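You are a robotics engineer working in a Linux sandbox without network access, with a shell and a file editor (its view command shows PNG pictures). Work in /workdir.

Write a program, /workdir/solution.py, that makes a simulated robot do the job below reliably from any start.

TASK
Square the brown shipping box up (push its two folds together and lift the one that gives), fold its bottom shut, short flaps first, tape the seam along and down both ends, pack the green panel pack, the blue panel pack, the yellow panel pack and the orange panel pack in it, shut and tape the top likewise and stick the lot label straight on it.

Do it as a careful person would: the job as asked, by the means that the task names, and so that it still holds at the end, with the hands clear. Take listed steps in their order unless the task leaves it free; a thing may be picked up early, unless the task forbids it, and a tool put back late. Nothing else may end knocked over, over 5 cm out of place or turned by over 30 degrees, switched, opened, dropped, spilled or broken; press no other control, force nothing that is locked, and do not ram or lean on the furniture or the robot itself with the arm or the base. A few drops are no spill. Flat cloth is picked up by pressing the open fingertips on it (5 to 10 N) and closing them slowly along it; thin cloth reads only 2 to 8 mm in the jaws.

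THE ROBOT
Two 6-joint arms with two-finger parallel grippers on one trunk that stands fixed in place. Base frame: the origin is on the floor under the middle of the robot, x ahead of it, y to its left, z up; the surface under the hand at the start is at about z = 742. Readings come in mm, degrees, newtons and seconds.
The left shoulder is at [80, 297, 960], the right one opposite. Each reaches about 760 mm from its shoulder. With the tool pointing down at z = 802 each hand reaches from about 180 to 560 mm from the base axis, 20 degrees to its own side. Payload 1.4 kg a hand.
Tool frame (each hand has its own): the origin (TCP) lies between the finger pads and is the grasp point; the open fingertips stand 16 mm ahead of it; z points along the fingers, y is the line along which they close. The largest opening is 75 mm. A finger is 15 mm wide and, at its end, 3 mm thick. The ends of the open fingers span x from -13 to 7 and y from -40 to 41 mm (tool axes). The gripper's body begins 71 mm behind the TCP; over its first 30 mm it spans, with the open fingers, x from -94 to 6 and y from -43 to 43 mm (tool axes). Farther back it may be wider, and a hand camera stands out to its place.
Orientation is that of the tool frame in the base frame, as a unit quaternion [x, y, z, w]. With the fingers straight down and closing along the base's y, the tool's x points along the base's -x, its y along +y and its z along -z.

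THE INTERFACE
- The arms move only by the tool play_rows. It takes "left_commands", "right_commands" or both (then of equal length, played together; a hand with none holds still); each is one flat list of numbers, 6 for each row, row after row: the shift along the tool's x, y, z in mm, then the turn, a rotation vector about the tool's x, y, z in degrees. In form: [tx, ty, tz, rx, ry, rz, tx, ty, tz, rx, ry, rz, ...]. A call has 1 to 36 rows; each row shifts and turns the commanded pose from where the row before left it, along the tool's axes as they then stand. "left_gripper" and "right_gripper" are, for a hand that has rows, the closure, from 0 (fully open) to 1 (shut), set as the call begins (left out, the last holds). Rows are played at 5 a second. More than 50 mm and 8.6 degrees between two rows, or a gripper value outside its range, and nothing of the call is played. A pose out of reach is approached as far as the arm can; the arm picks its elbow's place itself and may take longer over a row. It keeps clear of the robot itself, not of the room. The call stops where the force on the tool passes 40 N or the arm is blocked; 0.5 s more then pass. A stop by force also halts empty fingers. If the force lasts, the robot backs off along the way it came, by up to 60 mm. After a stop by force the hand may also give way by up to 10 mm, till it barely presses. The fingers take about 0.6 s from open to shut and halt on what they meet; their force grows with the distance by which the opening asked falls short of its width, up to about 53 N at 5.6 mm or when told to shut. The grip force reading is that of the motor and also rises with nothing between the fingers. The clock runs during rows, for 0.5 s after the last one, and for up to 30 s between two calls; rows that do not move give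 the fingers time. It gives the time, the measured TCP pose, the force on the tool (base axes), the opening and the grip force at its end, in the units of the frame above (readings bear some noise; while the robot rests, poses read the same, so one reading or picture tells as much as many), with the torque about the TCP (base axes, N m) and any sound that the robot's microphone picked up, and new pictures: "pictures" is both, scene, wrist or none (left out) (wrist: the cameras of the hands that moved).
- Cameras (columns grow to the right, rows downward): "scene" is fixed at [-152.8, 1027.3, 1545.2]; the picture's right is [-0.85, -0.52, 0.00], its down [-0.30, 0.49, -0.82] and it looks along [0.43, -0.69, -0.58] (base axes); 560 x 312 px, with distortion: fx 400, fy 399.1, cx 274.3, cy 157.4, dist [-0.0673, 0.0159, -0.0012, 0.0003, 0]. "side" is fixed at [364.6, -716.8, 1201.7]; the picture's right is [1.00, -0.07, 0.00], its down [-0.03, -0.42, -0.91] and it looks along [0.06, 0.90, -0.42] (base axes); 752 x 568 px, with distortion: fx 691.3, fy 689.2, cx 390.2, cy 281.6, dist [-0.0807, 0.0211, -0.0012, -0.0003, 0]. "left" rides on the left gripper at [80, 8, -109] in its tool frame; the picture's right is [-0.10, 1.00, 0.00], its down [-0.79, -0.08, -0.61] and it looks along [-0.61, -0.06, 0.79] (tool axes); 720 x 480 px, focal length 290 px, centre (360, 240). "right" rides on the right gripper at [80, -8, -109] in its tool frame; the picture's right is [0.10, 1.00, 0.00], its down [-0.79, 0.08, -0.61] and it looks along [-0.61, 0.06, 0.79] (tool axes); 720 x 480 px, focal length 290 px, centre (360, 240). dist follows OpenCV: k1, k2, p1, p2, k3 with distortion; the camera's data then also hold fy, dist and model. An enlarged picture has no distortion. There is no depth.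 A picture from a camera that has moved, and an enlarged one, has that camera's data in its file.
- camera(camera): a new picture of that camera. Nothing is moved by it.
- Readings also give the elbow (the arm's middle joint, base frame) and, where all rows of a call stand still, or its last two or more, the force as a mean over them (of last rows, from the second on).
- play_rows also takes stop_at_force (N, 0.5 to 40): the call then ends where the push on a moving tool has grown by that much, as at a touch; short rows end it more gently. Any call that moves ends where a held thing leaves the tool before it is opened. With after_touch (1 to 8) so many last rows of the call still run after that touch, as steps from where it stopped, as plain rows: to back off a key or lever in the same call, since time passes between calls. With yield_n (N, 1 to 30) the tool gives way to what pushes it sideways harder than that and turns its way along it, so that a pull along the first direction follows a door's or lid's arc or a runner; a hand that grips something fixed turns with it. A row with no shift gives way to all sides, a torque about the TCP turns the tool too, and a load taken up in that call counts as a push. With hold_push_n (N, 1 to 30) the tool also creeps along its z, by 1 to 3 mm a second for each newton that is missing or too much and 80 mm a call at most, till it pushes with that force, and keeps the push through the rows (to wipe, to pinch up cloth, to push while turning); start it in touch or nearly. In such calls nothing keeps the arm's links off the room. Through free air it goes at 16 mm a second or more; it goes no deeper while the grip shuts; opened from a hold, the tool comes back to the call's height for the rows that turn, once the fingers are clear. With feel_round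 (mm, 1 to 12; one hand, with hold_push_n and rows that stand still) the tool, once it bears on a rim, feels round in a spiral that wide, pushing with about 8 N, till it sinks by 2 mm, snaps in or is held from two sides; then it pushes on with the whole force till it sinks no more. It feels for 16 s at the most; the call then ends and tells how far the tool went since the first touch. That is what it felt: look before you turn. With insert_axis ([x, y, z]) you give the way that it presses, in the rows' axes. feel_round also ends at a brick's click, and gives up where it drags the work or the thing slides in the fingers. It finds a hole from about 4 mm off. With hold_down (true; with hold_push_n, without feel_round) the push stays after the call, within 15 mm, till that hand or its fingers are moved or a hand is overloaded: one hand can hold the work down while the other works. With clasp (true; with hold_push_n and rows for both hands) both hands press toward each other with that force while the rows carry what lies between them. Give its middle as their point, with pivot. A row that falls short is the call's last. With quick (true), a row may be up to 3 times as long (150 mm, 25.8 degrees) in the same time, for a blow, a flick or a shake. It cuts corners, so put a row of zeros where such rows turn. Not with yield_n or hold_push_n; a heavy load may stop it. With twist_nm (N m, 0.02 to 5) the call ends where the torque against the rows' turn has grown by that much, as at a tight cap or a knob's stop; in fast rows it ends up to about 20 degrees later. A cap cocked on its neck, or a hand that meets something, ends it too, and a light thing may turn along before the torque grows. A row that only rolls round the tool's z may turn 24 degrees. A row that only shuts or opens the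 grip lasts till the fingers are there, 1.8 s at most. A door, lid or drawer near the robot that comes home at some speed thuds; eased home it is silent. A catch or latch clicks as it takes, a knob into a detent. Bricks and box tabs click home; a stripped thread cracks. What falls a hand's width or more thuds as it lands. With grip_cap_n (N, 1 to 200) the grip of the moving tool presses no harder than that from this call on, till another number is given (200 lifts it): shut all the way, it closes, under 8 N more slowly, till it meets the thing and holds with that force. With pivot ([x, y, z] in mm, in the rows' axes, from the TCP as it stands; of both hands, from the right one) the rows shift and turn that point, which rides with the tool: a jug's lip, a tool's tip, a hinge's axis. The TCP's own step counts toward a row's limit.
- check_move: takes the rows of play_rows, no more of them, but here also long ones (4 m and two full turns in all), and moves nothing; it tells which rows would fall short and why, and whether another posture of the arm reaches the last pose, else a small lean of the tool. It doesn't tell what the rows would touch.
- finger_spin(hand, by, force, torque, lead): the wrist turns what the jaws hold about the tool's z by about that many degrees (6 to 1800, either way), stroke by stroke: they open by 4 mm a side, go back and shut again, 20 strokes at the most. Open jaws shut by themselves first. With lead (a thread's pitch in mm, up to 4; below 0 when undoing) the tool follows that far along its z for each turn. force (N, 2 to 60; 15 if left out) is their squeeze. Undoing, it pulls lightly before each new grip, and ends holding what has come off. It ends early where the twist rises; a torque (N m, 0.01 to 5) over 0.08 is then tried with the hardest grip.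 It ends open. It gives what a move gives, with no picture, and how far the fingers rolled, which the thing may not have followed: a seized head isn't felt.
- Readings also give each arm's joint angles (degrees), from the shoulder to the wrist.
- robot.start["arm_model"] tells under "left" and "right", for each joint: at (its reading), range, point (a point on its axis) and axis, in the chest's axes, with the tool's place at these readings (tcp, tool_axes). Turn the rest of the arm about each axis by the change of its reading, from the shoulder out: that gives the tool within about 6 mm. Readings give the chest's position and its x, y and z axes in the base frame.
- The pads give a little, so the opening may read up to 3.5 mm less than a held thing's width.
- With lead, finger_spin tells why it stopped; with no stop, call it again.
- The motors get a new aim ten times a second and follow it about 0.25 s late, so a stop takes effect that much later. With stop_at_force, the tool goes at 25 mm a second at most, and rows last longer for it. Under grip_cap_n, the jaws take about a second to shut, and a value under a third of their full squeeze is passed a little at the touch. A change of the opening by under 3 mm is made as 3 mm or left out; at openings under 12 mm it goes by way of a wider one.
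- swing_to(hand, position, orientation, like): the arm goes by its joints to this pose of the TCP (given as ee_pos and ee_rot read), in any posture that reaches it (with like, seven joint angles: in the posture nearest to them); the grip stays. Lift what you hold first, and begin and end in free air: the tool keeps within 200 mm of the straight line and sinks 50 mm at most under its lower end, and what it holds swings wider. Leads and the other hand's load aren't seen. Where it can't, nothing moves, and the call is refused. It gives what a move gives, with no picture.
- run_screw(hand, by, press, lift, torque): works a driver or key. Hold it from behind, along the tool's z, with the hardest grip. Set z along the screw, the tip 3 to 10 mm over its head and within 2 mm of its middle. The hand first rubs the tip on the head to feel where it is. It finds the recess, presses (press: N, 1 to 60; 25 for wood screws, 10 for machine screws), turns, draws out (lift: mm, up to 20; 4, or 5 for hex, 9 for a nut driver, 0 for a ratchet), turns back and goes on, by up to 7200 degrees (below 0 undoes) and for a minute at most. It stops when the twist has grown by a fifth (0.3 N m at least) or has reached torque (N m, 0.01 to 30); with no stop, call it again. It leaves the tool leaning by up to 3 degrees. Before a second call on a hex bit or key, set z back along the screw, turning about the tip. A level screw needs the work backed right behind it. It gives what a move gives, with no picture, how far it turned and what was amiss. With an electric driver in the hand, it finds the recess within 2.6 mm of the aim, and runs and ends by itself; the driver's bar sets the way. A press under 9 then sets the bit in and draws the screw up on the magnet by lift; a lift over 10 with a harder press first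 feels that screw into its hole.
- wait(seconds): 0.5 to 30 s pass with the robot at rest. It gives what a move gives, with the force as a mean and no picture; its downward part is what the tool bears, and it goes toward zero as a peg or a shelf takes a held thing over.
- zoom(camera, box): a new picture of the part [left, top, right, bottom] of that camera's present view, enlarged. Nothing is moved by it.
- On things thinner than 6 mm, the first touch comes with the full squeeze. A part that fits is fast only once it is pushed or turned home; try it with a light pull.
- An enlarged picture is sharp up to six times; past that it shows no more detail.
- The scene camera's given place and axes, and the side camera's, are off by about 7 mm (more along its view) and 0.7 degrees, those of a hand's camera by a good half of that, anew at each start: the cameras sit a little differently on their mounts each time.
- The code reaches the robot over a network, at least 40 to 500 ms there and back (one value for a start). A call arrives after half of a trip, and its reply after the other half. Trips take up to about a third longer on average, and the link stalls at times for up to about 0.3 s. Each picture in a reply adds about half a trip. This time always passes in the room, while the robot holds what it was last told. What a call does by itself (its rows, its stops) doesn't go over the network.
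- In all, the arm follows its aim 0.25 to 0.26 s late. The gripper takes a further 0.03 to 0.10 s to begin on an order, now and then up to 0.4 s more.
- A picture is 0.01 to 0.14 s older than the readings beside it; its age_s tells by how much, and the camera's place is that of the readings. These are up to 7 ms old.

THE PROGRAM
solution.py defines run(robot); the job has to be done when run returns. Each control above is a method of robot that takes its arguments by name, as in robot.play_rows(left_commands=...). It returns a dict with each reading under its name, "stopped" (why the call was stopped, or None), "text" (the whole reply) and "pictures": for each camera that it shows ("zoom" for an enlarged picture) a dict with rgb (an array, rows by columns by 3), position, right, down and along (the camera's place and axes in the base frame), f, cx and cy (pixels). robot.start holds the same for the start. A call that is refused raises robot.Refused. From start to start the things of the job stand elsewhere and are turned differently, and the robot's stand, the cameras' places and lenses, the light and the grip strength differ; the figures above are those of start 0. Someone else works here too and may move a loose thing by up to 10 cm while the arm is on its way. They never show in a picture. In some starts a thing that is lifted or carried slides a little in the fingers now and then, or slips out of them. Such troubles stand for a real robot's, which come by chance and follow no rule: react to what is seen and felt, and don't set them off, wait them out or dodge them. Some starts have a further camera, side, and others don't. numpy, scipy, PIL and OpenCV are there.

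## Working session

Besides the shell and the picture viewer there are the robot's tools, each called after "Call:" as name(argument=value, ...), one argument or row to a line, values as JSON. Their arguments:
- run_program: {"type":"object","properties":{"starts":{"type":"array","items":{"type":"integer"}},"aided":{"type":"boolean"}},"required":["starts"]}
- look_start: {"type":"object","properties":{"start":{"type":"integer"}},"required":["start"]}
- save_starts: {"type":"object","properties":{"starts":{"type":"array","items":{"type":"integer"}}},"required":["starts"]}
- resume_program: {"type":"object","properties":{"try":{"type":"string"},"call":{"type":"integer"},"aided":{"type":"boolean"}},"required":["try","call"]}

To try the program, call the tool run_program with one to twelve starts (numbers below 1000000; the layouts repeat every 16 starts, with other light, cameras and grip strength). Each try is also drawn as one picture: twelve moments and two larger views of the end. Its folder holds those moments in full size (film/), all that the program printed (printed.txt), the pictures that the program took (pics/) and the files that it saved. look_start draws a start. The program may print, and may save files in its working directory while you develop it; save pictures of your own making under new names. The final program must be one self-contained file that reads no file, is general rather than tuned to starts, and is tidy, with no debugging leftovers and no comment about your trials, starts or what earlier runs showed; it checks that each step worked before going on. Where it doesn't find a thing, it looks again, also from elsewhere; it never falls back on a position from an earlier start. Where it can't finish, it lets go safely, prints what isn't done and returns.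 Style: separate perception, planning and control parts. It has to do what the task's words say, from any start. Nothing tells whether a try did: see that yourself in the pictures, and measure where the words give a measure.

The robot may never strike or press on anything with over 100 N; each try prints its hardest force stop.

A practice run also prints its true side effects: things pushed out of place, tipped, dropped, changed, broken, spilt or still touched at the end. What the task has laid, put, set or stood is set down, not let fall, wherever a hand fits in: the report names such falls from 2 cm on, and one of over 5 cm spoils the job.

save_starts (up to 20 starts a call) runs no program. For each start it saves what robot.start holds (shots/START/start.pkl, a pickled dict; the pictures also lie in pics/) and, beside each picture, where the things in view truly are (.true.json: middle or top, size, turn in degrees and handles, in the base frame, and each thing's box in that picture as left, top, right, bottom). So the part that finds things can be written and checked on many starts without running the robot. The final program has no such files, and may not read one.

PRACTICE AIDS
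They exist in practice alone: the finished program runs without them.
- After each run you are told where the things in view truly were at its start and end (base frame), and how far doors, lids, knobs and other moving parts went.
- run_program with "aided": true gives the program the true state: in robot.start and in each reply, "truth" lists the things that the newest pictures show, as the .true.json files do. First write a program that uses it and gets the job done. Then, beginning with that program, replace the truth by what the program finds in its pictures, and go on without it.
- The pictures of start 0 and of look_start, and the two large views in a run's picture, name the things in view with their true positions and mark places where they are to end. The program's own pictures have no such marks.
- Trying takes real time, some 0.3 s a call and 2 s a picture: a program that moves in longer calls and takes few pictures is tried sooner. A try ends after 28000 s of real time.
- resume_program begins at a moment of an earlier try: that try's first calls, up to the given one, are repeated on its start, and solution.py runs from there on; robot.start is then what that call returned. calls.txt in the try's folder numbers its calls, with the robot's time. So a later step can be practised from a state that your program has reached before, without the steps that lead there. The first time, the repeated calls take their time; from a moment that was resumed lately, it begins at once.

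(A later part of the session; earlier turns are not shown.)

```bash
cd /workdir && cat src/65_planner.py src/60_clearance.py
```

```text
# ======================================================================================
# Planning: choosing places, grips and attitudes
# ======================================================================================

AMPLE = 20.0        # a rating, in mm to spare, that needs no bettering
GUN_LIFT = 145.0
PACK_OPENING, GUN_OPENING = 58.0, 60.0
HANDLING = {'tape gun': (GUN_OPENING, 200), **dict.fromkeys(PACK_COLOURS, (PACK_OPENING, 12))}     # opening and grip force


class Motion:
    """One hand's waypoints, with its opening and what it holds."""

    def __init__(self, hand, steps, opening=0, load=None):
        self.hand, self.steps, self.opening, self.load = hand, [as_step(step) for step in steps], opening, load


def best(options, rating, enough=AMPLE):
    """The first option that rates well enough, else the best, and its rating; `rating(option, floor)` may give up at the floor."""
    choice, top = None, -np.inf
    for option in options:
        score = rating(option, top)
        if score > top:
            choice, top = option, score
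        if top >= enough:
            break
    return choice, top


def need(choice, score, what, least=-3):
    if score < least:
        raise Setback('there is no room or reach to ' + what)
    return choice


def facing_robot(x, y):
    """The box's pose at a place, turned so that both hands can clasp its ends."""
    return flat_pose((x, y, MAT_Z), -90 + y / 7)


def footprint(pose, size, centre=(0, 0, 0)):
    """Low spheres that cover a rectangle on the table."""
    xs, ys = (np.linspace(-1, 1, int(length / 28) + 1) * (length / 2 - 16) for length in size[:2])
    return np.array([(*(pose @ (centre[0] + x, centre[1] + y, 0))[:2], TABLE_Z + 30, 24) for x in xs for y in ys])


class Planner:
    """Chooses among the ways to do a piece of work by their reach and clearance."""

    def __init__(self, arms, scene):
        self.arms, self.scene = arms, scene

    def space(self, *without, spheres=None):
        return Space(self.scene.blocks(*without), spheres)

    def spheres(self, motion, step):
        arm = self.arms[motion.hand]
        return Body(arm, motion.opening, motion.load and motion.load.spheres).spheres(arm.angles_for(step.pose)[0])

    def swept(self, motions):
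        return np.vstack([self.spheres(motion, step) for motion in motions for step in motion.steps])

    def rate(self, motion, floor=-np.inf, space=None, touched=None):
        """What a motion has to spare in reach and clearance; near the fingertips it may come close to what it touches."""
        score = AMPLE
        for step in motion.steps:
            score = min(score, 3 * self.arms[motion.hand].angles_for(step.pose, step.forces(motion.load))[1])
            if score <= floor:
                return score
        for step, surface in zip(motion.steps, touched or itertools.repeat(None)) if space else ():
            spheres = self.spheres(motion, step)
            gaps = space.arm_gaps(spheres)
            if surface:
                from_tip = np.linalg.norm(spheres[:, :3] - step.pose @ step.at, axis=1)
                gaps = np.minimum(gaps, surface.gaps(spheres) + np.maximum(0, 25 - .3 * from_tip))
            score = min(score, gaps.min())
            if score <= floor:
                break
        return score

    def choose(self, motions, space, touched=None):
        return best(motions, partial(self.rate, space=space, touched=touched))

    def over_table(self, *without):
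        """The obstacles for a hand that works right down at the table top."""
        return Space(self.scene.blocks(*without)[1:])

    def in_the_way(self, spheres):
        low = spheres[spheres[:, 2] - spheres[:, 3] < GUN_Z + 45]
        return [name for name in MOVABLE
                if name in self.scene and self.scene[name].pose and Space(self.scene[name].blocks()).gaps(low).min() < 5]

    # ---- looking

    def viewpoint(self, hand, point, bearing, space, distance=340, steepness=48):
        """A tool pose whose camera sees a point in the free part of its picture, looking about along this bearing."""
        def pose(turned, tilted, nearer, roll):
            ray = level(bearing + turned) * cosd(steepness + tilted) - EZ * sind(steepness + tilted)
            R = axes(ray, level(bearing + turned + 90)) @ turn(EZ, roll) @ turn(EX, -20)
            return Pose(point - ray * distance * (1 - nearer / 100), R) @ self.arms[hand].mount().inv()
        changes = sorted(itertools.product((0, 20, -20, 40, -40, 65, -65), (0, -10, 10, -20), (0, 15), (0, 30, -30, 60, -60)),
                         key=lambda change: np.abs(change) @ (1, 2, 1.5, .6))
        motion = need(*self.choose((Motion(hand, [pose(*change)], WIDEST) for change in changes), space), 'look at the work', 5)
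        return motion.steps[0].pose

    # ---- the box

    def roll(self, tube, spot, hand, space, first=0):
        pitches = sorted(range(94, 131, 3), key=lambda pitch: abs(pitch - 113))
        return self.choose((Motion(hand, rolling_path(tube, spot, hand, pitch)[first:], WIDEST) for pitch in pitches), space)

    def flip(self, box, spot, hand, space):
        options = itertools.product((150, 130, 175, 110), (180, 200, 160, 220, 140), (92, 105, 118, 80))
        return self.choose((Motion(hand, flipping_path(box, spot, hand, *option)) for option in options), space)

    def shove(self, box, spot, hand, space):
        options = itertools.product((180, 150, 210), (92, 270, 110, 250))
        return self.choose((Motion(hand, shoving_path(box, spot, hand, *option)) for option in options), space)

    def align(self, tube, goal, hand, space):
        return self.choose((Motion(hand, aligning_path(tube, goal, hand, pitch), WIDEST) for pitch in (140, 125, 155, 170)), space)

    def spin(self, box, goal, hand, space, ends=False):
        way = np.sign(wrap(goal.yaw - box.yaw))
        stations = [box.blend(at_height(goal, box.p[2]), part) for part in (0, 0, 0, .25, .5, .75, 1, 1, 1)]
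        presses = [(0, 22), (0, 0)] + [(1, 0)] * 5 + [(0, 0), (0, 22)]
        normal = unit(wall_push(stations[4], hand, way, ends, DOWN, 1).push)
        motions = (Motion(hand, [wall_push(at, hand, way, ends, R, *press) for at, press in zip(stations, presses)])
                   for R in attitudes(normal, (45, 30, 10), (0, 25, -25, 45, -45)))
        return self.choose(motions, space, [Space(standing_box(box.p[2], 90, 90).blocks(at)) for at in stations])

    def both(self, way, start, goal, *without, **options):
        """Both hands' motions in moving the box, and their joint rating."""
        motions, scores = zip(*(way(start, goal, hand, self.space('box', *without), **options) for hand in HANDS))
        return list(motions), min(scores)

    def work_at(self, spot):
        """The main motions of all the work on the standing box at this spot."""
        motions = self.both(self.flip, spot, spot, *MOVABLE)[0] + self.both(self.roll, spot, spot, *MOVABLE, first=8)[0]
        for rim in (UPTURNED_RIM, UPRIGHT_RIM):
            box, turned = at_height(spot, rim), flat_pose(at_height(spot, rim).p, TAPING_YAW)
            motions += [Motion(hand, [short_flap(box, hand, -30, 55), short_flap(box, hand, 160, 45, 4.5), long_flap(box, hand, -10, 0, 95),
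                                      long_flap(box, hand, -10), long_flap(box, hand, 20, 9), long_flap(box, hand, 90, 7)]) for hand in HANDS]
            steps = [stroke[-1] for stroke in taping_strokes(turned, WORK_GRIP).values()]
            motions.append(Motion('right', steps, 22, Load(self.scene['tape gun'], WORK_GRIP)))
        load = Load(pack('blue'), Pose((-4, 0, -4), DOWN))
        slots = [(x, y, MAT_Z + 7 + 40 * layer) for x, y, layer in PACK_SLOTS]
        return motions + [self.packing(box, HANDS[k // 2], load, slot)[0] for k, slot in enumerate(slots)]

    def work_spot(self):
        """Where the box is to stand for all the work on it, and the room that this work takes, as spheres."""
        space, plans = self.space('box', *MOVABLE), []
        for x, y in itertools.product((395, 380, 410, 425), (-20, 0, -40, 20, -55)):
            spot = facing_robot(x, y)
            motions = self.work_at(spot)
            room = np.vstack([self.swept(motions), (x, y, TABLE_Z + 30, np.hypot(HALF_LENGTH, HALF_WIDTH) + 15)])
            score = min(self.scene.inset([spot.p]) - 80, *(self.rate(motion, space=space) for motion in motions))
            plans.append((score - 1.5 * len(self.in_the_way(room)), spot, room))
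        score, spot, room = max(plans, key=lambda plan: plan[0])
        return need(spot, score, 'work on the box', -15), room

    def squaring(self, flat, goal, shift, spot, floor=-np.inf):
        """The rating of squaring the box up after drawing it to a goal, and the room that this takes."""
        tube, strokes = goal @ Pose(EX * shift), squaring_strokes(goal, shift)
        motions = [Motion(hand, path[::-8], HOOK_OPENING * (hand == 'right')) for stroke in strokes.values() for hand, path in stroke.items()]
        motions += [Motion(hand, [fold_pinch(goal, 2, 0, 12)[hand], fold_pinch(goal, 30, 16)[hand]]) for hand in HANDS]
        motions += [Motion(hand, dragging_path(flat, goal, hand)[3:6:2]) for hand in HANDS if goal is not flat]
        space = self.over_table('box', *MOVABLE)
        lying = footprint(goal, *sleeve().bulk[0])
        score = min(self.scene.inset(lying) + 25, AMPLE if goal is flat else space.gaps(lying).min() + 15)
        for motion in motions:
            score = min(score, self.rate(motion, floor, space)) if score > floor else score
        if score <= floor:
            return score, None
        rolls, rolling = self.both(self.roll, tube, spot, *MOVABLE)
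        room = [self.swept(motions + rolls), footprint(tube, *sleeve(90).bulk[0])]
        if goal is not flat:
            passed = np.vstack([footprint(flat.blend(goal, part), *sleeve().bulk[0]) for part in (.35, .7, 1)])
            room.append(passed[Space(sleeve().blocks(flat.moved(EZ * 22))).gaps(passed) > -20])
        return min(score, rolling), np.vstack(room)

    def squaring_plan(self, flat, spot, may_drag):
        """Where to draw the flat box, how far to shift it as it opens, and the room needed."""
        options = [(flat, shift) for shift in (0, 30, 60, 90, 120)]
        for x, y, shift in itertools.product((400, 420, 440, 460), range(30, -151, -30), (0, 50, 100)) if may_drag else ():
            options.append((facing_robot(x, y) @ Pose(-EX * shift), shift))

        def cost(goal, shift):
            return abs(shift) / 60 + (0 if goal is flat else 3 + flat.gap(goal)[0] / 60)

        def rating(option, floor):
            score, room = self.squaring(flat, *option, spot, floor + cost(*option)) if 12 - cost(*option) > floor else (floor, None)
            return floor if room is None else min(score, 12) - cost(*option) - 3 * len(self.in_the_way(room))
        (goal, shift), _ = best(sorted(options, key=lambda option: cost(*option)), rating)
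        return goal, shift, self.squaring(flat, goal, shift, spot)[1]

    def rolling_start(self, tube, spot):
        """Where to shove the lying sleeve so that it can be stood up from there."""
        def rating(goal, floor):
            lying = footprint(goal, *sleeve(90).bulk[0])
            score = min(self.both(self.roll, goal, spot, *MOVABLE)[1], self.over_table('box', *MOVABLE).gaps(lying).min() + 15, 10)
            cost = tube.gap(goal)[0] / 25
            return min(score, self.both(self.align, tube, goal, *MOVABLE)[1]) - cost if score - cost > floor else floor
        return best((facing_robot(x, y) for x in (425, 400, 450) for y in range(30, -121, -30)), rating)[0]

    def steadying(self, box, load):
        """Where the left fingertips hold the box down beside the seam while the gun passes."""
        strokes = taping_strokes(box, load.grip)
        passing = Motion('right', strokes['over'][-1:] + strokes['along'][:-1] + strokes['down'][1::5] + strokes['down'][2:3] + strokes['cut'][-1:], 22, load)
        spots = [box @ (x, 58, 1.5) for x in (-40, 0, 40)]
        motions = (Motion('left', [touch(spot - R[:, 2] * 22, -EZ, R, 0, 8), touch(spot, -EZ, R), touch(spot, -EZ, R, 18)])
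                   for spot in spots for R in attitudes(-box.R[:, 1]) + attitudes(box.R[:, 0]))
        top = Space(standing_box(box.p[2], 90, 90).blocks(box))
        return self.choose(motions, self.space('box', spheres=self.swept([passing])), [top] * 3)

    # ---- loose things

    def gripping(self, thing, pose, hand, grip, floor=-np.inf):
        """The rating of a grip on a thing that lies at this pose."""
        tool, lift = pose @ grip, GUN_LIFT if grip is WORK_GRIP else 55
        return self.rate(Motion(hand, [tool, tool.moved(EZ * lift)], HANDLING[thing.name][0]), floor, self.over_table(thing.name))

    def opening(self, hand, thing, tool):
        """How wide there is room to open the fingers round a thing."""
        space, least = Space(self.scene.blocks(thing.name)[2:]), HANDLING[thing.name][0]
        return best((least + 14, least + 7, least), lambda mm, _: space.gaps(placed_spheres(tool, hand_spheres(mm))).min(), 6)[0]

    def hover(self, hand, tool, heights):
        """A pose straight above this one, at the first of these heights that is well in reach."""
        return best((tool.moved(EZ * height) for height in heights), lambda pose, _: self.rate(Motion(hand, [pose])))[0]

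    def carry_grip(self, gun, *places):
        """The most upright grip that takes the gun from where it lies to these places."""
        def rating(grip, floor):
            return min(self.gripping(gun, pose, 'right', grip, floor) for pose in (gun.pose, *places))
        return need(*best(CARRY_GRIPS, rating, 10), 'grip the tape gun', -8)

    def pack_grip(self, thing, hand, tilts):
        return best(pack_grips(thing, hand, tilts), lambda grip, floor: self.gripping(thing, thing.pose, hand, grip)
                    - 12 * np.linalg.norm(grip.R[:2, 2]))

    def freeing(self, thing, hand):
        """A place near a hemmed-in pack where it can be gripped, and the fingertips' motion that pushes it there."""
        space = self.over_table(thing.name)

        def nudge(way, distance):
            goal = thing.pose @ Pose(way * distance)
            motions = (Motion(hand, nudging_path(thing, way, distance, R)) for R in attitudes(goal.R @ way, (5, 30), (0, 20, -20, 35, -35)))
            return goal, *self.choose(motions, space, [Space(thing.blocks(at)) for at in [thing.pose] * 2 + [goal] * 3])

        def rating(option, floor):
            way = [thing.pose @ Pose(np.multiply(*option) * part) for part in (.3, .65, 1)]
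            passed = np.vstack([placed_spheres(pose, thing.spheres) for pose in way])
            score = min(self.scene.inset(passed) - 10, space.gaps(passed).min() + 10)
            grips = pack_grips(thing, hand, ANY_TILT) if score > floor else ()
            score = min(score, best(grips, partial(self.gripping, thing, way[-1], hand), 5)[1])
            return min(score, nudge(*option)[2] + 4) if score > floor else score
        options = ((way, distance) for distance in (30, 60, 90, 130) for way in (EX, -EX, EY, -EY))
        return nudge(*need(*best(options, rating, 5), 'push the %s clear' % title(thing.name), -5))[:2]

    def packing(self, box, hand, load, slot):
        for apex in (215, 320, 600):
            motion, score = self.choose((Motion(hand, packing_path(box, hand, load, slot, tilt, apex), 46, load) for tilt in (15, 22, 30, 38)), None)
            if score > 3:
                break
        return motion, score

    def parking(self, thing, hand, grips, room, bearings):
        """The nearest place outside the room where a thing can lie, turned from the arm's line by one of these bearings."""
        for other in (self.scene[name] for name in MOVABLE if name in self.scene and name != thing.name):
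            if other.pose:
                room = np.vstack([room, placed_spheres(other.pose, np.column_stack([cuboid((24, 56, 0)), [30] * 8]))])
        room = room[room[:, 2] - room[:, 3] < GUN_Z + 50]
        space, poses = Space(self.scene.blocks(thing.name)[1:], room), []
        for x, y, bearing in itertools.product(range(180, 620, 20), range(140, 760, 20), bearings):
            place = vec(x, y * SIDE[hand], thing.z)
            poses.append(flat_pose(place, heading(outward(hand, place)) + bearing))

        def rating(pose, floor):
            spheres = placed_spheres(pose, thing.spheres)
            score = self.scene.inset(spheres) - 10
            score = min(score, space.gaps(spheres).min()) if score > floor else score
            for grip in grips:
                score = min(score, self.gripping(thing, pose, hand, grip, floor)) if score > floor else score
            return score
        poses.sort(key=lambda pose: vec(1, .5) @ thing.source.gap(pose))
        return need(*best(poses, rating), 'put the %s aside' % title(thing.name), 0)

    # ---- the label

    def label_place(self, box, grip):
        """Where on the box's top, lengthwise beside the seam, and at what pitch the left hand can lay the label."""
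        top, others = Space(self.scene['box'].blocks()), self.space('box')

        def rating(option, floor):
            over, *_, laid = label_lowering(*option)
            ways = [laid @ flat_pose((0, 0, 0), yaw) @ grip for yaw in (-6, 6)] + [over @ grip] + label_leaving(laid @ grip)[1:]
            return self.rate(Motion('left', ways), floor, others, [top] * 3)
        return best(itertools.product([box @ flat_pose((0, y, 3), yaw) for y in (37, -37) for yaw in (-90, 90)], (24, 30, 36, 42)), rating, 11)

    def label_pinch(self, label, box):
        """The bearing, the way round and the tilt with which the left hand pinches the label's free end."""
        space, feeder = self.space('lot label'), Space(label.blocks()[:1])

        def rating(option, floor):
            path = peeling_path(label.pose, label_grip(*option))
            score = self.rate(Motion('left', path, LABEL_OPENING), floor, space, [feeder] * len(path))
            return min(score, self.label_place(box, label_grip(*option[:2]))[1]) if score > floor else score
        options = itertools.product((0, 15, -15, 30, -30, 45, -45), (-1, 1), (18, 24, 30, 36))
        return best(sorted(options, key=lambda option: abs(option[0]) + 8 * option[1] + 2 * option[2]), rating, 11)

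    def dabbing(self, place, left_arm):
        """The right hand's attitude for pressing the label on while the left hand still holds it."""
        top, space = Space(self.scene['box'].blocks()), self.space('box', spheres=left_arm)
        return best(attitudes(-place.R[:, 1], (20, 35, 50)), lambda R, floor: self.rate(Motion('right', label_dab(place, R, 25)[:3]), floor, space, [top] * 3))


# ======================================================================================
# Planning: clearance and free routes
# ======================================================================================

HAND_PART, UPPER_ARM_PART = slice(-18), slice(-7, None)       # of an arm's spheres


@lru_cache(maxsize=64)
def hand_spheres(opening):
    """The hand as spheres (x, y, z, radius) in the tool frame."""
    layers = ((12, (-9, 3), 4), (2, (-19, -8, 2), 5), (-12, (-31, -15, 0), 7), (-28, (-45, -24, -3), 9),
              (-44, (-60, -42, -23, -5), 11), (-58, (-76, -53, -30, -7), 13))
    fingers = [(x, side * (opening / 2 + .9 * r), z, r) for side in (-1, 1) for z, xs, r in layers for x in xs]
    body = [(x, y, -86, 19) for x in (-78, -55, -33, -10) for y in (-27, 0, 27)] + [(-44, 0, z, 34) for z in (-118, -142, -166)]
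    camera = [(x, 0, -114, 10) for x in (10, 26, 42, 58)] + [(82, 0, -112, 22)]
    return np.array(fingers + body + camera, float)


class Body:
    """An arm with its hand, and with what that holds, as spheres."""

    def __init__(self, arm, opening, load=None):
        self.arm = arm
        self.hand = hand_spheres(opening) if load is None else np.vstack([hand_spheres(opening), load])
        self.radii = np.r_[self.hand[:, 3], [36] * 4, [33] * 7, 56, [45] * 6]

    def centres(self, q):
        tool, points, directions = self.arm.chain(q + self.arm.errors[:6])
        wrist = tool @ (-HAND_OFFSET, 0, -HAND_LENGTH)
        forearm = turn(directions[2], np.degrees(np.arctan2(60, 245))) @ (points[3] - points[2]) * 245 / FOREARM
        return self.arm.errors[6:9] + np.vstack([
            tool @ self.hand[:, :3], wrist + np.outer((50, 72), unit(points[4] - wrist)),
            points[3] + np.outer((-10, 10), directions[3]), points[3] - np.outer(np.linspace(.12, 1, 7), forearm),
            points[1] + np.outer(np.linspace(0, 1, 7), points[2] - points[1])])

    def spheres(self, q):
        return np.column_stack([self.centres(q), self.radii])


def distances(spheres, others):
    return (cdist(spheres[:, :3], others[:, :3]) - others[:, 3]).min(1) - spheres[:, 3]


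def apart(spheres, others):
    return distances(spheres, others).min()


class Space:
    """What a moving arm has to keep clear of: blocks, and spheres of the other arm."""

    def __init__(self, blocks, spheres=None):
        self.R, self.half = np.array([b.pose.R for b in blocks]), np.array([b.half for b in blocks])[:, None]
        self.origin = np.array([b.pose.p @ b.pose.R for b in blocks])[:, None]
        self.spheres = spheres

    def gaps(self, spheres):
        """Each sphere's distance to the nearest obstacle."""
        out = np.abs(spheres[:, :3] @ self.R - self.origin) - self.half
        gaps = (np.linalg.norm(np.maximum(out, 0), axis=2) + np.minimum(out.max(2), 0)).min(0) - spheres[:, 3]
        return gaps if self.spheres is None else np.minimum(gaps, distances(spheres, self.spheres))

    def arm_gaps(self, spheres):
        """The same for an arm's spheres, whose hand also has to keep off its own upper arm."""
        gaps = self.gaps(spheres)
        gaps[HAND_PART] = np.minimum(gaps[HAND_PART], distances(spheres[HAND_PART], spheres[UPPER_ARM_PART]))
        return gaps

    def clearance(self, body, q):
        return self.arm_gaps(body.spheres(q)).min()


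def find_route(body, space, start, goal):
    """Joint angles to pass, in straight joint moves, so as to get from start to goal with as wide a berth as there is."""
    for margin, widening in ((22, .25), (15, .08), (8, 0)):
        route = search_route(body, space, start, goal, margin, widening)
        if route:
            return route
    raise Setback('there is no free way for the %s arm' % body.arm.hand)


def search_route(body, space, start, goal, margin, widening):
    """Grows routes from both ends, whose clearance widens with the distance from them up to a margin; None if they never meet."""
    ends = [(s[:, :3], space.arm_gaps(s) - 2) for s in (body.spheres(start), body.spheres(goal))]
    weights = vec(7, 7, 6, 4, 3, 2)       # rough mm per degree

    def free(q):
        spheres = body.spheres(q)
        needs = [gaps + widening * np.linalg.norm(spheres[:, :3] - centres, axis=1) for centres, gaps in ends]
        return (space.arm_gaps(spheres) >= np.minimum(np.minimum(*needs), margin)).all()

    def passable(a, b):
        count = int(np.linalg.norm((b - a) * weights) / 14) + 1
        order = np.argsort(np.arange(count) * .618 % 1)[::-1]
        return all(free(a + (b - a) * (k + .5) / count) for k in order)

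    def shortened(route):
        if len(route) < 3:
            return route
        skip = next(k for k in range(len(route) - 1, 0, -1) if k == 1 or passable(route[0], route[k]))
        return route[:1] + shortened(route[skip:])

    if passable(start, goal):
        return [goal]
    random = np.random.default_rng(0)
    trees = [[[start]], [[goal]]]
    for attempt in range(1500):
        grown, other = trees[attempt % 2], trees[1 - attempt % 2]
        spread = vec(15, 20, 20, 25, 25, 25) * random.uniform(.2, 1 + attempt / 200)
        aim = start + (goal - start) * random.random() + spread * random.normal(size=6)
        if attempt % 50 < 2:
            aim = body.arm.angles_for(body.arm.pose_at(grown[0][0]).moved(EZ * 90))[0]
        aim = np.clip(aim, *(JOINT_RANGE + (4, -4)).T)
        branch = min(grown, key=lambda b: np.linalg.norm((b[-1] - aim) * weights))
        new = branch[-1] + (aim - branch[-1]) / max(1, np.linalg.norm((aim - branch[-1]) * weights) / random.uniform(40, 200))
        if not (free(new) and passable(branch[-1], new)):
            continue
        grown.append(branch + [new])
        for meeting in (other[0], min(other, key=lambda b: np.linalg.norm((b[-1] - new) * weights))):
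            if passable(new, meeting[-1]):
                route = grown[-1] + meeting[::-1]
                return shortened(route[::-1] if attempt % 2 else route)[1:]
    return None
```

```bash
cd /workdir && cat src/25_things.py src/30_view.py src/45_fitting.py src/47_scene.py
```

```text
# ======================================================================================
# The things of the job
# ======================================================================================

# The flat or lying box has its frame on the mat under the middle of the lower long wall, the standing box in the
# middle of its upper rim; x runs along the long walls to the robot's right.
HALF_LENGTH, HALF_WIDTH, WALL, FLAP, BOARD = 113.0, 78.0, 101.0, 76.0, 3.5
LONG_WALL, SHORT_WALL, HALF_SLEEVE = 220.0, 150.0, WALL / 2 + FLAP
SHORT_HINGE, LONG_HINGE = 111.5, 76.5
UPRIGHT_RIM, UPTURNED_RIM = MAT_Z + WALL + 1, MAT_Z + WALL + FLAP
PACK_COLOURS = ('green', 'blue', 'yellow', 'orange')
MOVABLE = ('tape gun', *PACK_COLOURS)
PACK_SIZES = ((82, 46, 40), (82, 40, 46), (46, 40, 82))      # as it lies, fallen on its side, standing on end
LABEL_SIZE, LABEL_Z = (60, 90, 0), 815.0      # the label's y runs from its free end into the feeder
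LABEL_PINCH = vec(0, -35, 0)
GUN_Z = 769.0       # the gun's frame lies in the middle of its handle, with x toward its nose
GUN_HUB, GUN_ROLLER = vec(130, 27, 0), vec(231, -32, 0)
CARD_LEAN, CARD_WIDTH, CARD_HEIGHT = 31.0, 440.0, 330.0


def title(name):
    return name + ' panel pack' * (name in PACK_COLOURS)


def cuboid(size, centre=(0, 0, 0)):
    return np.array(list(itertools.product((-.5, .5), repeat=3))) * size + centre


def disc(radius, centre):
    return np.array([radius * level(a) for a in range(0, 360, 20)]) + centre


class Block:
    """A box-shaped obstacle."""

    def __init__(self, pose, size, centre=(0, 0, 0)):
        self.pose, self.half = pose @ Pose(centre), np.asarray(size, float) / 2

    def corners(self):
        return self.pose @ cuboid(2 * self.half)


class Shape:
    """How a thing looks: `layers(*joints)` gives its convex parts, as arrays of corners, for each colour."""

    def __init__(self, layers, joints=(), spreads=()):
        self.layers = layers if callable(layers) else partial(dict, layers)
        self.joints, self.spreads = np.array(joints, float), np.array(spreads, float)


def sleeve_layers(angle):
    wall = cuboid((LONG_WALL + BOARD * sind(angle), 2 * HALF_SLEEVE, BOARD), (0, 0, BOARD / 2))
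    return {'card': [np.vstack([wall, wall + SHORT_WALL * vec(cosd(angle), 0, sind(angle)) + EZ * BOARD])]}


def box_layers(depth, shear, *flaps):
    """The standing box with this shear and these angles of its left, right, near and far flaps."""
    parts = [cuboid((LONG_WALL + BOARD, SHORT_WALL + 2 * BOARD, depth), (0, 0, -depth / 2))]
    for inward, angle in zip((EX, -EX, EY, -EY), flaps):
        width, hinge = (SHORT_WALL, -inward * LONG_WALL / 2 - EZ * 4) if inward[0] else (LONG_WALL, -inward * LONG_HINGE)
        frame = Pose(hinge, axes(EZ * cosd(angle) + inward * sind(angle), np.cross(EZ, inward)))
        parts.append(frame @ cuboid((width - 6, BOARD, FLAP), (0, 0, FLAP / 2)))
    return {'card': [part + np.outer(part[:, 1], (sind(shear), cosd(shear) - 1, 0)) for part in parts]}


class Thing:
    """A loose thing: how it looks and lies, its bulk as blocks and as spheres in its own frame, and where it is."""

    def __init__(self, name, shape, z, yaws, bulk, spheres=None, weight=0, centre=(0, 0, 0), variants=()):
        self.name, self.shape, self.z, self.yaws, self.bulk = name, shape, z, yaws, bulk
        self.spheres, self.weight, self.centre, self.variants = spheres, weight, centre, variants
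        self.size, self.pose, self.source, self.joints = vec(*bulk[0][0]), None, None, shape.joints

    def blocks(self, pose=None):
        return [Block(pose or self.pose, size, centre) for size, centre in self.bulk]


def placed_spheres(pose, spheres):
    return np.column_stack([pose @ spheres[:, :3], spheres[:, 3]])


def sleeve(angle=2.0, spread=40):
    """The box lying on a long wall, its end walls raised by this angle."""
    lean, height = SHORT_WALL * cosd(angle), SHORT_WALL * sind(angle) + 2 * BOARD
    bulk = [((LONG_WALL + abs(lean) + 2 * BOARD, 2 * HALF_SLEEVE, height), (lean / 2, 0, height / 2))]
    return Thing('box', Shape(sleeve_layers, [angle], [spread]), MAT_Z, range(-135, -44, 5), bulk,
                 variants=[partial(sleeve, other) for other in (2, 30, 60, 90) if spread])


def standing_box(rim, short=0, long=0, spread=25, variants=None):
    """The box standing with its upper rim at this height and its upper flaps folded in by these angles."""
    depth, above = rim - MAT_Z, FLAP * cosd(min(short, long)) + 1
    shape = Shape(partial(box_layers, depth), [0, short, short, long, long], [3] + [spread] * 4)
    bulk = [((2 * HALF_LENGTH, 2 * HALF_WIDTH, depth + above), (0, 0, (above - depth) / 2))]
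    return Thing('box', shape, rim, range(-160, 20, 6), bulk,
                 variants=variants or [partial(standing_box, rim, *flaps) for flaps in ((0, 0), (70, 48), (90, 90))])


def pack(colour, size=PACK_SIZES[0]):
    """A pack about the middle of its top; the green one stands out from the table by its label, or else by its lighter top."""
    length, width, height = size
    body, label = [cuboid(size, (0, 0, -height / 2))], [cuboid((73, 19, 0))]
    if size == PACK_SIZES[0]:
        layers = {'label on green': label} if colour == 'green' else {colour: body, 'neutral': label}
    else:
        layers = {colour: [cuboid((length, width, 0))] if colour == 'green' else body}
    centres = np.vstack([cuboid(vec(*size) - 22), cuboid((0, width - 22, height - 22))[:4]]) - EZ * height / 2
    return Thing(colour, Shape(layers), TABLE_Z + height, range(0, 180, 10), [(size, (0, 0, -height / 2))],
                 np.column_stack([centres, [14] * 12]), .8, (0, 0, -height / 2),
                 [partial(pack, colour, other) for other in PACK_SIZES if other != size])


def tape_gun():
    handle = np.vstack([cuboid((126, 21, 22)), cuboid((119, 14, 30))]) + EX * 5.5
    bulk = [((130, 24, 44), (5, 0, -7)), ((40, 56, 30), (55, 4, -14)), ((108, 108, 58), GUN_HUB), ((62, 70, 56), (214, -10, -1))]
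    spheres = ([(x, 0, 0, 18) for x in (-45, -20, 5, 30, 55)] + [(x, y, z, 16) for x, y in ((200, -10), (232, -28)) for z in (-16, 0, 16)]
               + [(*(GUN_HUB + 30 * level(a) + EZ * z), 24) for a in range(0, 360, 60) for z in (-8, 8)])
    return Thing('tape gun', Shape({'red': [handle, disc(36, GUN_HUB + EZ * 24)]}), GUN_Z, range(0, 360, 6), bulk,
                 np.array(spheres, float), 4.4, (102, 15, -2))


def lot_label():
    """The label, with the feeder that it lies on as part of its bulk."""
    return Thing('lot label', Shape({'white': [cuboid(LABEL_SIZE)]}), LABEL_Z, range(-180, 0, 10),
                 [((122, 120, 75), (0, 38, -38)), ((60, 90, 2), (0, 0, 0))],
                 np.array([(x, y, -4, 17) for x in (-15, 15) for y in (-28, 0, 28)], float))


# ======================================================================================
# Perception: pictures
# ======================================================================================


def strips(mask, filling):
    """The narrow pieces of a mask that are mostly made up of another mask."""
    narrow = cv2.morphologyEx(mask.astype(np.uint8), cv2.MORPH_TOPHAT, np.ones((55, 55)))
    narrow = cv2.morphologyEx(narrow, cv2.MORPH_OPEN, np.ones((3, 3)))
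    pieces = cv2.connectedComponents(narrow, connectivity=4)[1]
    return narrow * (np.bincount(pieces.ravel(), filling.ravel()) > .6 * np.bincount(pieces.ravel()))[pieces]


class View:
    """A hand camera's picture, placed where that camera truly was; `screens` are spheres that may hide the scene."""

    def __init__(self, picture, arm, q, opening, torques, screens):
        self.rgb, self.arm, self.q, self.opening, self.torques = picture['rgb'], arm, q, opening, torques
        self.f, self.centre = picture['f'], vec(picture['cx'], picture['cy']) - .5
        self.read = Pose(picture['position'], axes(picture['along'], picture['right']))
        self.screens, self.outlines = screens, {}
        self.place()

    def place(self):
        """Applies the arm's present calibration."""
        self.tool = self.arm.correction(self.q, self.torques) @ self.read @ CAMERA_MOUNT[self.arm.hand].inv()
        self.pose = self.tool @ self.arm.mount()

    def project(self, points):
        """Pixels and depths of points."""
        d = (np.asarray(points, float) - self.pose.p) @ self.pose.R
        return self.centre + self.f * d[..., :2] / np.maximum(d[..., 2:], 1), d[..., 2]

    def rays(self, pixels):
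        xy = (np.asarray(pixels, float) - self.centre) / self.f
        d = np.concatenate([xy, np.ones_like(xy[..., :1])], -1) @ self.pose.R.T
        return d / np.linalg.norm(d, axis=-1, keepdims=True)

    def sample(self, image, points):
        """An image's values at the places where these points show; 0 outside the picture."""
        pixels, depths = self.project(points)
        return map_coordinates(image, np.moveaxis(pixels, -1, 0)[::-1], np.float32, order=1) * (depths > 20)

    @cached_property
    def clear(self):
        """Mask of the pixels that the robot itself does not cover."""
        mask = np.ones(self.rgb.shape[:2], np.uint8)
        finger = np.array([(11, -2, 19), (11, 7, 19), (-14, -2, 19), (-14, 7, 19),
                           (-94, -2, -66), (9, -2, -66), (9, 26, -66), (-94, 26, -66)]) + EY * self.opening / 2
        for part in (finger, finger * (1, -1, 1), cuboid((106, 104, 65), (-43, 0, -92.5))):
            pixels = self.project(self.tool @ part)[0]
            cv2.fillConvexPoly(mask, cv2.convexHull(np.clip(pixels, -9000, 9000).astype(np.int32)), 0)
        offsets = self.screens[:, :3] - self.pose.p
        tangents = np.sqrt(np.maximum((offsets ** 2).sum(1) - (self.screens[:, 3] + 8) ** 2, 0))
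        pixels = np.dstack(np.meshgrid(np.arange(3, mask.shape[1], 6), np.arange(3, mask.shape[0], 6)))
        return mask * cv2.resize((self.rays(pixels) @ offsets.T < tangents).all(2).astype(np.uint8), mask.shape[::-1])

    @cached_property
    def tints(self):
        """Logarithms of red over green, of green over blue, and of green over the gripper's grey."""
        light = np.log(cv2.GaussianBlur(self.rgb, (3, 3), .6) / self.arm.grey + .07).astype(np.float32)
        return light[..., 0] - light[..., 1], light[..., 1] - light[..., 2], light[..., 1]

    @cached_property
    def masks(self):
        """The pixels of each colour."""
        a, b, light = self.tints
        table = (a < -.22) & (b > -.02) & (b < .4)
        neutral = (np.abs(a) < .14) & (np.abs(b) < .15)
        masks = {'table': table, 'neutral': neutral, 'white': neutral & (light >= 1.05),
                 'label on green': strips(~table, neutral),
                 'green': table & (light > np.median(light[table]) + .17) if table.any() else table,
                 'card': (a > .07) & (a < .34) & (b > .17) & (b < .56), 'red': (a > .27) & (b < np.minimum(a - .18, .4)),
                 'orange': (a > .28) & (a < .85) & (b >= .5), 'deep orange': (a > .43) & (a < .85) & (b >= .5),
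                 'yellow': (a > -.2) & (a <= .28) & (b >= .56), 'blue': (a < -.3) & (b < -.17)}
        masks = {name: mask.astype(np.uint8) for name, mask in masks.items()}
        for name in ('card', 'neutral'):
            masks[name] = cv2.morphologyEx(masks[name], cv2.MORPH_CLOSE, np.ones((3, 3)))
        labels = cv2.morphologyEx(masks['white'], cv2.MORPH_CLOSE, np.ones((3, 3)))
        cv2.drawContours(masks['white'], cv2.findContours(labels, cv2.RETR_EXTERNAL, cv2.CHAIN_APPROX_NONE)[0], -1, 1, -1)
        return {name: cv2.medianBlur(mask, 3) for name, mask in masks.items()}

    def known(self, colour):
        """Mask of the pixels that tell whether a thing of this colour is there, and not behind another."""
        hiding = ('red', 'orange', 'yellow', 'blue') if colour == 'card' else ('card',) if colour in PACK_COLOURS else ()
        hidden = sum((self.masks[name] for name in hiding), np.zeros_like(self.clear))
        return self.clear * (cv2.dilate(cv2.erode(hidden, np.ones((3, 3))), np.ones((7, 7))) == 0)

    def outline(self, colour):
        """Each pixel's distance outside this colour's outline, and the mask of the pixels that count."""
        if colour not in self.outlines:
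            mask, known = self.masks[colour], self.known(colour)
            outside, inside = (np.minimum(cv2.distanceTransform(1 - side * known, cv2.DIST_L2, 5), 500) for side in (mask, 1 - mask))
            distance = cv2.GaussianBlur(outside - inside + mask - np.float32(.5), (3, 3), .8)
            self.outlines[colour] = distance, cv2.erode(known, np.ones((7, 7)), borderValue=0)
        return self.outlines[colour]


# ======================================================================================
# Perception: fitting shapes to coloured outlines
# ======================================================================================

ON_TABLE = vec(60, 60, 1.5, 0, 0, 30)       # how far a thing may have shifted and turned, in its own axes


class Sighting:
    """A fitted pose and joints, the share and length of the outline that agree with them, and their uncertainty."""

    def __init__(self, pose, joints, share, length, doubt):
        self.pose, self.joints, self.share, self.length, self.doubt = pose, joints, share, length, doubt

    def sound(self, share=.6, doubt=3.0):
        return self.share >= share and self.doubt <= doubt and self.length > 100


def outline_samples(view, parts, known):
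    """Points on the visible outline of a union of convex parts: their weights on the corners, and the mm that each stands for."""
    pixels, depths = view.project(np.vstack(parts))
    starts = np.cumsum([0] + [len(part) for part in parts])
    hulls = [start + cv2.convexHull(pixels[start:end].astype(np.float32), returnPoints=False)[:, 0]
             for start, end in zip(starts, starts[1:]) if depths[start:end].min() > 10]
    covered = np.zeros_like(known)
    weights, lengths = [np.zeros((0, len(pixels)))], []
    for hull in hulls:
        cv2.fillConvexPoly(covered, np.round(np.clip(pixels[hull], -9000, 9000)).astype(np.int32), 1)
        for i, j in zip(hull, np.roll(hull, 1)):
            length = np.linalg.norm(pixels[i] - pixels[j]) * np.sqrt(depths[i] * depths[j]) / view.f
            count = int(np.clip(length / 7, 1, 16))
            part = (np.arange(count) + .5) / count
            weights.append(np.zeros((count, len(pixels))))
            weights[-1][:, i], weights[-1][:, j] = part, 1 - part
            lengths += [length / count] * count
    weights = np.vstack(weights)
    seen = view.sample(known * (1 - cv2.erode(covered, np.ones((5, 5)))), weights @ np.vstack(parts)) > .9
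    return weights[seen], np.array(lengths)[seen]


def fit_shape(shape, views, guess, spread=ON_TABLE, scales=(25, 15, 8, 5, 3, 2, 1.5, 1.5), tolerance=3):
    """Moves a shape from a guessed pose until its outlines lie on those in the views."""
    spreads = np.r_[spread, shape.spreads]
    basis = np.diag(spreads)[spreads > 0]

    def placed(state):
        change = state @ basis
        pose, joints = guess @ Pose(change[:3], from_rotvec(change[3:6])), shape.joints + change[6:]
        return pose, joints, {colour: [pose @ part for part in parts] for colour, parts in shape.layers(*joints).items()}

    state, probe = np.zeros(len(basis)), np.diag(.4 / spreads[spreads > 0])
    for scale in scales:
        variants = [placed(state + change)[2] for change in np.vstack([0 * state, probe])]
        misses, lengths = [], []
        for colour, parts in variants[0].items():
            corners = np.array([np.vstack(variant[colour]) for variant in variants])
            for view in views:
                distance, known = view.outline(colour)
                weights, length = outline_samples(view, parts, known)
                misses.append(view.sample(distance, weights @ corners) * view.project(weights @ corners[0])[1] / view.f)
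                lengths.append(length)
        misses, lengths = np.hstack(misses), np.concatenate(lengths)
        slopes = (misses[1:] - misses[0]) / np.diag(probe)[:, None]
        weighted = slopes * lengths / 30 / (1 + (misses[0] / scale) ** 2) ** 2 / (scale / 1.5) ** 2
        covariance = np.linalg.inv(weighted @ slopes.T + np.eye(len(state)))
        state = state - covariance @ (weighted @ misses[0] + state)
    agreeing = lengths @ (np.abs(misses[0]) < tolerance)
    doubt = np.sqrt(np.diag(basis.T @ covariance @ basis)[:6].max())
    return Sighting(*placed(state)[:2], agreeing / max(lengths.sum(), 1), agreeing, doubt)


class Chart:
    """A top view of the table's reachable part, as a grid of cells."""

    CELL, ORIGIN, CELLS = 4.0, vec(80, -900), (200, 450)

    @classmethod
    def points(cls, z):
        cells = np.moveaxis(np.indices(cls.CELLS), 0, -1)
        return np.dstack([cls.ORIGIN + cls.CELL * cells, np.full(cls.CELLS, z)])

    @classmethod
    def votes(cls, views, colour, z):
        """For each cell at this height, from -1 to 1, how far the views agree that it has this colour."""
        points = cls.points(z)
        total, count = 0, .3
        for view in views:
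            known = view.known(colour)
            total += view.sample(known * (2 * view.masks[colour].astype(np.float32) - 1), points)
            count += view.sample(known, points)
        return total / count


def likely_poses(shape, views, z, yaws, count=9):
    """The places on the table where a shape's top view matches the colours best."""
    layers = shape.layers(*shape.joints)
    reach = int(max(np.linalg.norm(np.vstack(parts)[:, :2], axis=1).max() for parts in layers.values()) / Chart.CELL) + 5
    scores = np.zeros((len(yaws),) + Chart.CELLS, np.float32)
    for weight, (colour, parts) in zip((1, .6), layers.items()):
        low, high = np.percentile(parts[0][:, 2], (0, 100)) + z
        votes = np.min([Chart.votes(views, colour, height) for height in ((low, high) if high - low > 90 else (high,))], axis=0)
        for score, yaw in zip(scores, yaws):
            inside = np.zeros((2 * reach + 1,) * 2, np.float32)
            for part in parts:
                cells = (flat_pose((0, 0, 0), yaw) @ part)[:, 1::-1] / Chart.CELL + reach
                cv2.fillConvexPoly(inside, cv2.convexHull(np.round(cells).astype(np.int32)), 1)
            rim = cv2.dilate(inside, np.ones((7, 7))) - inside
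            score += weight * cv2.filter2D(votes, -1, inside / inside.sum() - rim / rim.sum(), borderType=cv2.BORDER_CONSTANT)
    poses = []
    for _ in range(count):
        k, i, j = np.unravel_index(scores.argmax(), scores.shape)
        poses.append(flat_pose((*(Chart.ORIGIN + Chart.CELL * vec(i, j)), z), yaws[k]))
        scores[:, max(i - 6, 0):i + 7, max(j - 6, 0):j + 7] = -9
    return poses


def best_sighting(sightings):
    return max(sightings, key=lambda s: s.share * min(1, 3 / s.doubt) * s.length ** .2)


def search_shape(shape, views, z, yaws, guesses=()):
    """Finds a shape anywhere on the table."""
    sightings = []
    for pose in [at_height(guess, z) for guess in guesses] + likely_poses(shape, views, z, yaws):
        sightings.append(fit_shape(shape, views, pose))
        sighting = best_sighting(sightings)
        if len(sightings) >= len(guesses) + 3 and sighting.sound(.75):
            break
    return best_sighting([sighting, fit_shape(shape, views, sighting.pose)])


# ======================================================================================
# Perception: the table and what lies on it
# ======================================================================================

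SURVEY_POSTURES = [[-15, -8, 103, 85, 90, -15], [-15, 10, 87, 70, 88, -10], [35, 16, 80, 82, 90, 22], [40, -6, 103, 84, 90, 40]]
FURNITURE = [Block(Pose((500, 0, TABLE_Z - 100)), (1400, 2400, 200)), Block(Pose((0, 0, 826)), (338, 880, 82))]
NOT_YET_SEEN = [Block(Pose((615, 0, 885), turn(EY, CARD_LEAN)), (12, 1460, 340)), Block(Pose((500, 0, 790)), (700, 1400, 100))]


class Scene(dict):
    """The loose things by name, the table's outline and the fixed obstacles."""

    def __init__(self):
        super().__init__((thing.name, thing) for thing in (sleeve(spread=0), tape_gun(), lot_label(), *map(pack, PACK_COLOURS)))
        self.fixed, self.table = FURNITURE + NOT_YET_SEEN, None

    def put(self, thing, pose):
        self[thing.name], thing.pose = thing, pose
        return thing

    def blocks(self, *without):
        return self.fixed + [block for name, thing in self.items() if thing.pose and name not in without for block in thing.blocks()]

    def inset(self, points):
        """How far the outermost of these points lies inside the table's edge."""
        return min(cv2.pointPolygonTest(self.table, (float(x), float(y)), True) for x, y, *_ in points)


def find_card(points):
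    """The leaning instruction card, as the plane that most of the scene points above the table lie on."""
    points = points[(points[:, 2] > TABLE_Z + 20) & (points[:, 2] < TABLE_Z + 300) & (np.abs(points[:, 1]) < 600)]
    most, card = 0, None
    for yaw in range(-35, 36):
        R = turn(EZ, yaw) @ turn(EY, CARD_LEAN)
        depth, across, _ = (points @ R).T
        near = np.abs(depth - np.arange(-100, 500, 3)[:, None]) < 5
        on = near[near.sum(1).argmax()]
        if on.sum() > most:
            middle = R @ vec(depth[on].mean(), np.percentile(across[on], (2, 98)).mean(), 0)
            most, card = on.sum(), Pose(middle + R[:, 2] * (TABLE_Z - middle[2]) / R[2, 2], R)
    if most < 30:
        raise Failure('the instruction card is not found')
    return Block(card, (60, CARD_WIDTH + 30, CARD_HEIGHT), (28, 0, CARD_HEIGHT / 2))


def find_table(views):
    """The outline of the table top, as a convex polygon."""
    green = cv2.morphologyEx((Chart.votes(views, 'table', TABLE_Z) > .2).astype(np.uint8), cv2.MORPH_OPEN, np.ones((3, 3)))
    count, labels = cv2.connectedComponents(green)
    pieces = [Chart.points(0)[labels == k][:, :2] for k in range(1, count)]
    pieces = [piece for piece in pieces if len(piece) > 100 and np.abs(piece[:, 1]).min() < 500]
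    if not pieces:
        raise Failure('the table is not found')
    return cv2.convexHull(np.vstack(pieces).astype(np.float32))[:, 0]


def recognise(thing, views):
    """Looks for a thing where it was, then round about, anywhere and in its other forms; gives it and its sighting, or None."""
    guesses, found = [], []
    if thing.pose:
        sighting = fit_shape(thing.shape, views, at_height(thing.pose, thing.z))
        if sighting.sound(.8):
            return thing, sighting
        guesses = [sighting.pose] + [thing.pose.moved(70 * level(bearing)) for bearing in range(0, 360, 60)]
        found = [(thing, sighting)]
    for form in [thing] + [variant() for variant in thing.variants]:
        found.append((form, search_shape(form.shape, views, form.z, form.yaws, guesses)))
        if found[-1][1].sound(.8):
            break

    def trust(item):
        form, sighting = item
        before = thing.pose or sighting.pose
        turned = abs(wrap(sighting.pose.yaw - before.yaw, form.yaws.stop - form.yaws.start))
        return sighting.share - .04 * (form is not thing) - .1 * (before.gap(sighting.pose)[0] > 120) - .41 * (turned > 100)
    found = [(form, sighting) for form, sighting in found if sighting.sound() and (form is thing or sighting.length > 340)]
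    return max((item for item in found if trust(item) > .6), key=trust, default=None)


def height_error(scene, views):
    """By how much the calibrated arms see the things on the table too high."""
    free = ON_TABLE + (0, 0, 5, 0, 0, 0)
    errors = [fit_shape(thing.shape, views, thing.pose, free).pose.p[2] - thing.z for thing in scene.values() if thing.pose]
    return float(np.median(errors or 0))


def long_flap_angles(box):
    """How far each hand's long flap is seen to be folded in; one that only leans a little has not been creased."""
    return {hand: angle * (angle > 25) for hand, angle in zip(('right', 'left'), box.joints[3:])}


TAPE_CONTRAST = .12


def patch_tint(view, centre, u, v):
    """The hue of a small rectangle with these half sides, or None where it is hidden or seen edge on."""
    points = centre + np.array([a * u + b * v for a in np.linspace(-1, 1, 9) for b in np.linspace(-1, 1, 9)])
    if view.sample(view.clear, points).min() > .9 and unit(view.pose.p - centre) @ unit(np.cross(u, v)) > .3:
        return np.array([np.median(view.sample(tint, points)) for tint in view.tints[:2]])


def tape_contrasts(box, views):
    """How the hue along the tape's way, from one end wall to the other, differs from the card beside it; NaN where unseen."""
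    stations = [((x, 0, 2), EX) for x in np.linspace(-96, 96, 9)] + [((end * HALF_LENGTH, 0, -28), -end * EZ) for end in (-1, 1)]
    contrasts = []
    for point, along in stations:
        rows = [[patch_tint(view, box @ (point + EY * y), box.R @ along * 9, box.R[:, 1] * 9) for y in (-12, 12, -44, 44)] for view in views]
        contrasts.append(max((np.linalg.norm(row[k] - row[k + 2]) for row in rows for k in (0, 1)
                              if row[k] is not None and row[k + 2] is not None), default=np.nan))
    return np.array(contrasts)


def moved_to(thing, views):
    """The new place of a thing, if these views show that it has been shifted."""
    sighting = fit_shape(thing.shape, views, thing.pose)
    if not sighting.sound(.7, 5):
        sighting = search_shape(thing.shape, views, thing.z, thing.yaws)
    return at_height(sighting.pose, thing.z) if sighting.sound(.8) and 18 < thing.pose.gap(sighting.pose)[0] < 130 else None


def seen_grip(thing, grip, view):
    """The grip in which a hand's own view shows what it held in this grip; None if that is askew, or if the gun droops."""
    nearest = {colour: [max((grip.inv() @ part for part in parts), key=lambda part: part[:, 0].mean())]
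               for colour, parts in thing.shape.layers().items()}
    is_pack = thing.name in PACK_COLOURS
    sighting = fit_shape(Shape(nearest), [view], view.tool, vec(12, 1, 4 if is_pack else 10, 0, 0, 0))
    shift = view.tool.inv() @ sighting.pose
    return grip @ shift.inv() if (sighting.share > .35 if is_pack else sighting.share > .7 and shift.p[2] < 5) else None


def shows_pack(views, colour, box, top):
    """Whether a pack's colour shows inside the open box, where the pack would have its top at this height."""
    points = at_height(box, top) @ np.array(list(itertools.product(range(-104, 105, 4), range(-68, 69, 4), [0])))
    shade = {'green': 'table', 'orange': 'deep orange'}.get(colour, colour)
    return any(view.sample(view.masks[shade] * view.clear, points).sum() * 16 > 800 for view in views)


def label_twist(label, views, expected):
    """How a pinched label is shifted and turned in its plane from this pose; None if it is not seen there."""
    pinch = Pose(LABEL_PINCH)
    sighting = max((fit_shape(label.shape, views, expected @ pinch @ Pose(R=turn(EZ, twist) @ turn(EX, -4)) @ pinch.inv(), vec(8, 8, 4, 6, 4, 10))
                    for twist in (0, -10, 10)), key=lambda sighting: sighting.share)
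    offset = expected.inv() @ sighting.pose
    return flat_pose(offset.p * (1, 1, 0), offset.yaw) if sighting.share > .55 else None
```

```bash
cd /workdir && python3 tools/tr.py 84 147 255 330 -t blue,box | cut -c1-230 | tail -70
```

```text
255 587s see_box>watch_box>look LR   blue(208,236,760)y-90 t0 mid(398,-55,868)y-98 t90 w87 B92/92/90/90 T0/-0/-0/1
256 587s slide_box_back>see_box>watch_box    
       see box [395.5 -53.7 918.6] -97.6 [ 2.8 90.  90.  89.5 90.7] share 0.94 doubt 0.76 | need turn the box over -1.36
261 602s move_box>perform>confirm_box    
       conf [395.7 -53.3 920.7] -98.6 [ 4.1 90.  90.  89.5 91. ] share 1.0 doubt 0.66
262 612s flip>move_box>perform LR   blue(208,236,760)y-90 t0 mid(408,-57,872)y-98 t128 w87 B91/91/90/90 T0/-0/-0/1
263 616s flip>move_box>perform LR   blue(208,236,760)y-90 t0 mid(392,-55,794)y-98 t90 w87 B90/91/90/90 T0/-0/-0/1
269 628s flip>see_box>watch_box    
       see box [390.1 -54.3 842.7] -97.6 [-1.9 -1.4 -2.9  2.4 -2.5] share 0.99 doubt 0.87
271 630s flip    
       STEP 6 pack the green panel pack | need grip the green panel pack 1.67
275 636s put_in>take_pack>take    
       see green [279.6 132.9 780. ] -1.3 [] share 1.0 doubt 1.43
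283 647s take_pack>take>check_load    
       load True [-6.5  0.1 -4.8]
287 652s put_in>see_box>watch_box    
       see box [387.9 -51.5 842.6] -98.8 [-0.8 -0.6 -4.2  6.6 -1.7] share 0.98 doubt 1.17
289 653s put_in>way_in>check_load    
       load True [-6.5  0.2 -4.7] | need reach into the box 20.0
293 664s put_in>way_in>check_load    
       load True [-6.4  0.1 -5.1] | need reach into the box 20.0
297 671s pack>put_in L   blue(208,236,760)y-90 t0 mid(392,-55,794)y-98 t90 w87 B90/91/90/90 T-1/-0/-0/1
298 672s pack>put_in L   blue(208,236,760)y-90 t0 mid(392,-54,794)y-98 t90 w87 B90/91/90/90 T-2/-0/-0/1
299 674s put_in>release>shift L   blue(208,236,760)y-90 t0 mid(392,-54,794)y-97 t90 w87 B90/90/90/90 T-2/-0/-0/1
303 680s pack>put_in    
       STEP 7 pack the blue panel pack | need grip the blue panel pack -7.49
306 687s move_pack>take_pack>take    
       see blue [204.5 238.8 780.9] 90.3 [] share 1.0 doubt 1.18
308 691s take_pack>take>settle L    left hand out of reach, approached as far as the arm can:row 1 (row 1: the arm would meet the robot's body; short by 3.0 mm and
       PRINT Trying again: a move was out of reach.
309 693s recover LR   
       PRINT Trying again: there is no room or reach to push the blue panel pack clear.
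310 696s recover LR   
       PRINT Trying again: there is no room or reach to push the blue panel pack clear.
311 699s recover LR   
       PRINT Trying again: there is no room or reach to push the blue panel pack clear.
312 701s recover LR   
       PRINT Trying again: there is no room or reach to push the blue panel pack clear.
313 703s recover LR   
       
       PRINT EXC step 7 Setback('there is no room or reach to push the blue panel pack clear')
       PRINT ['move_pack:2128', 'free_pack:2117', 'freeing:1621', 'w:2597', 'need:1394']
```

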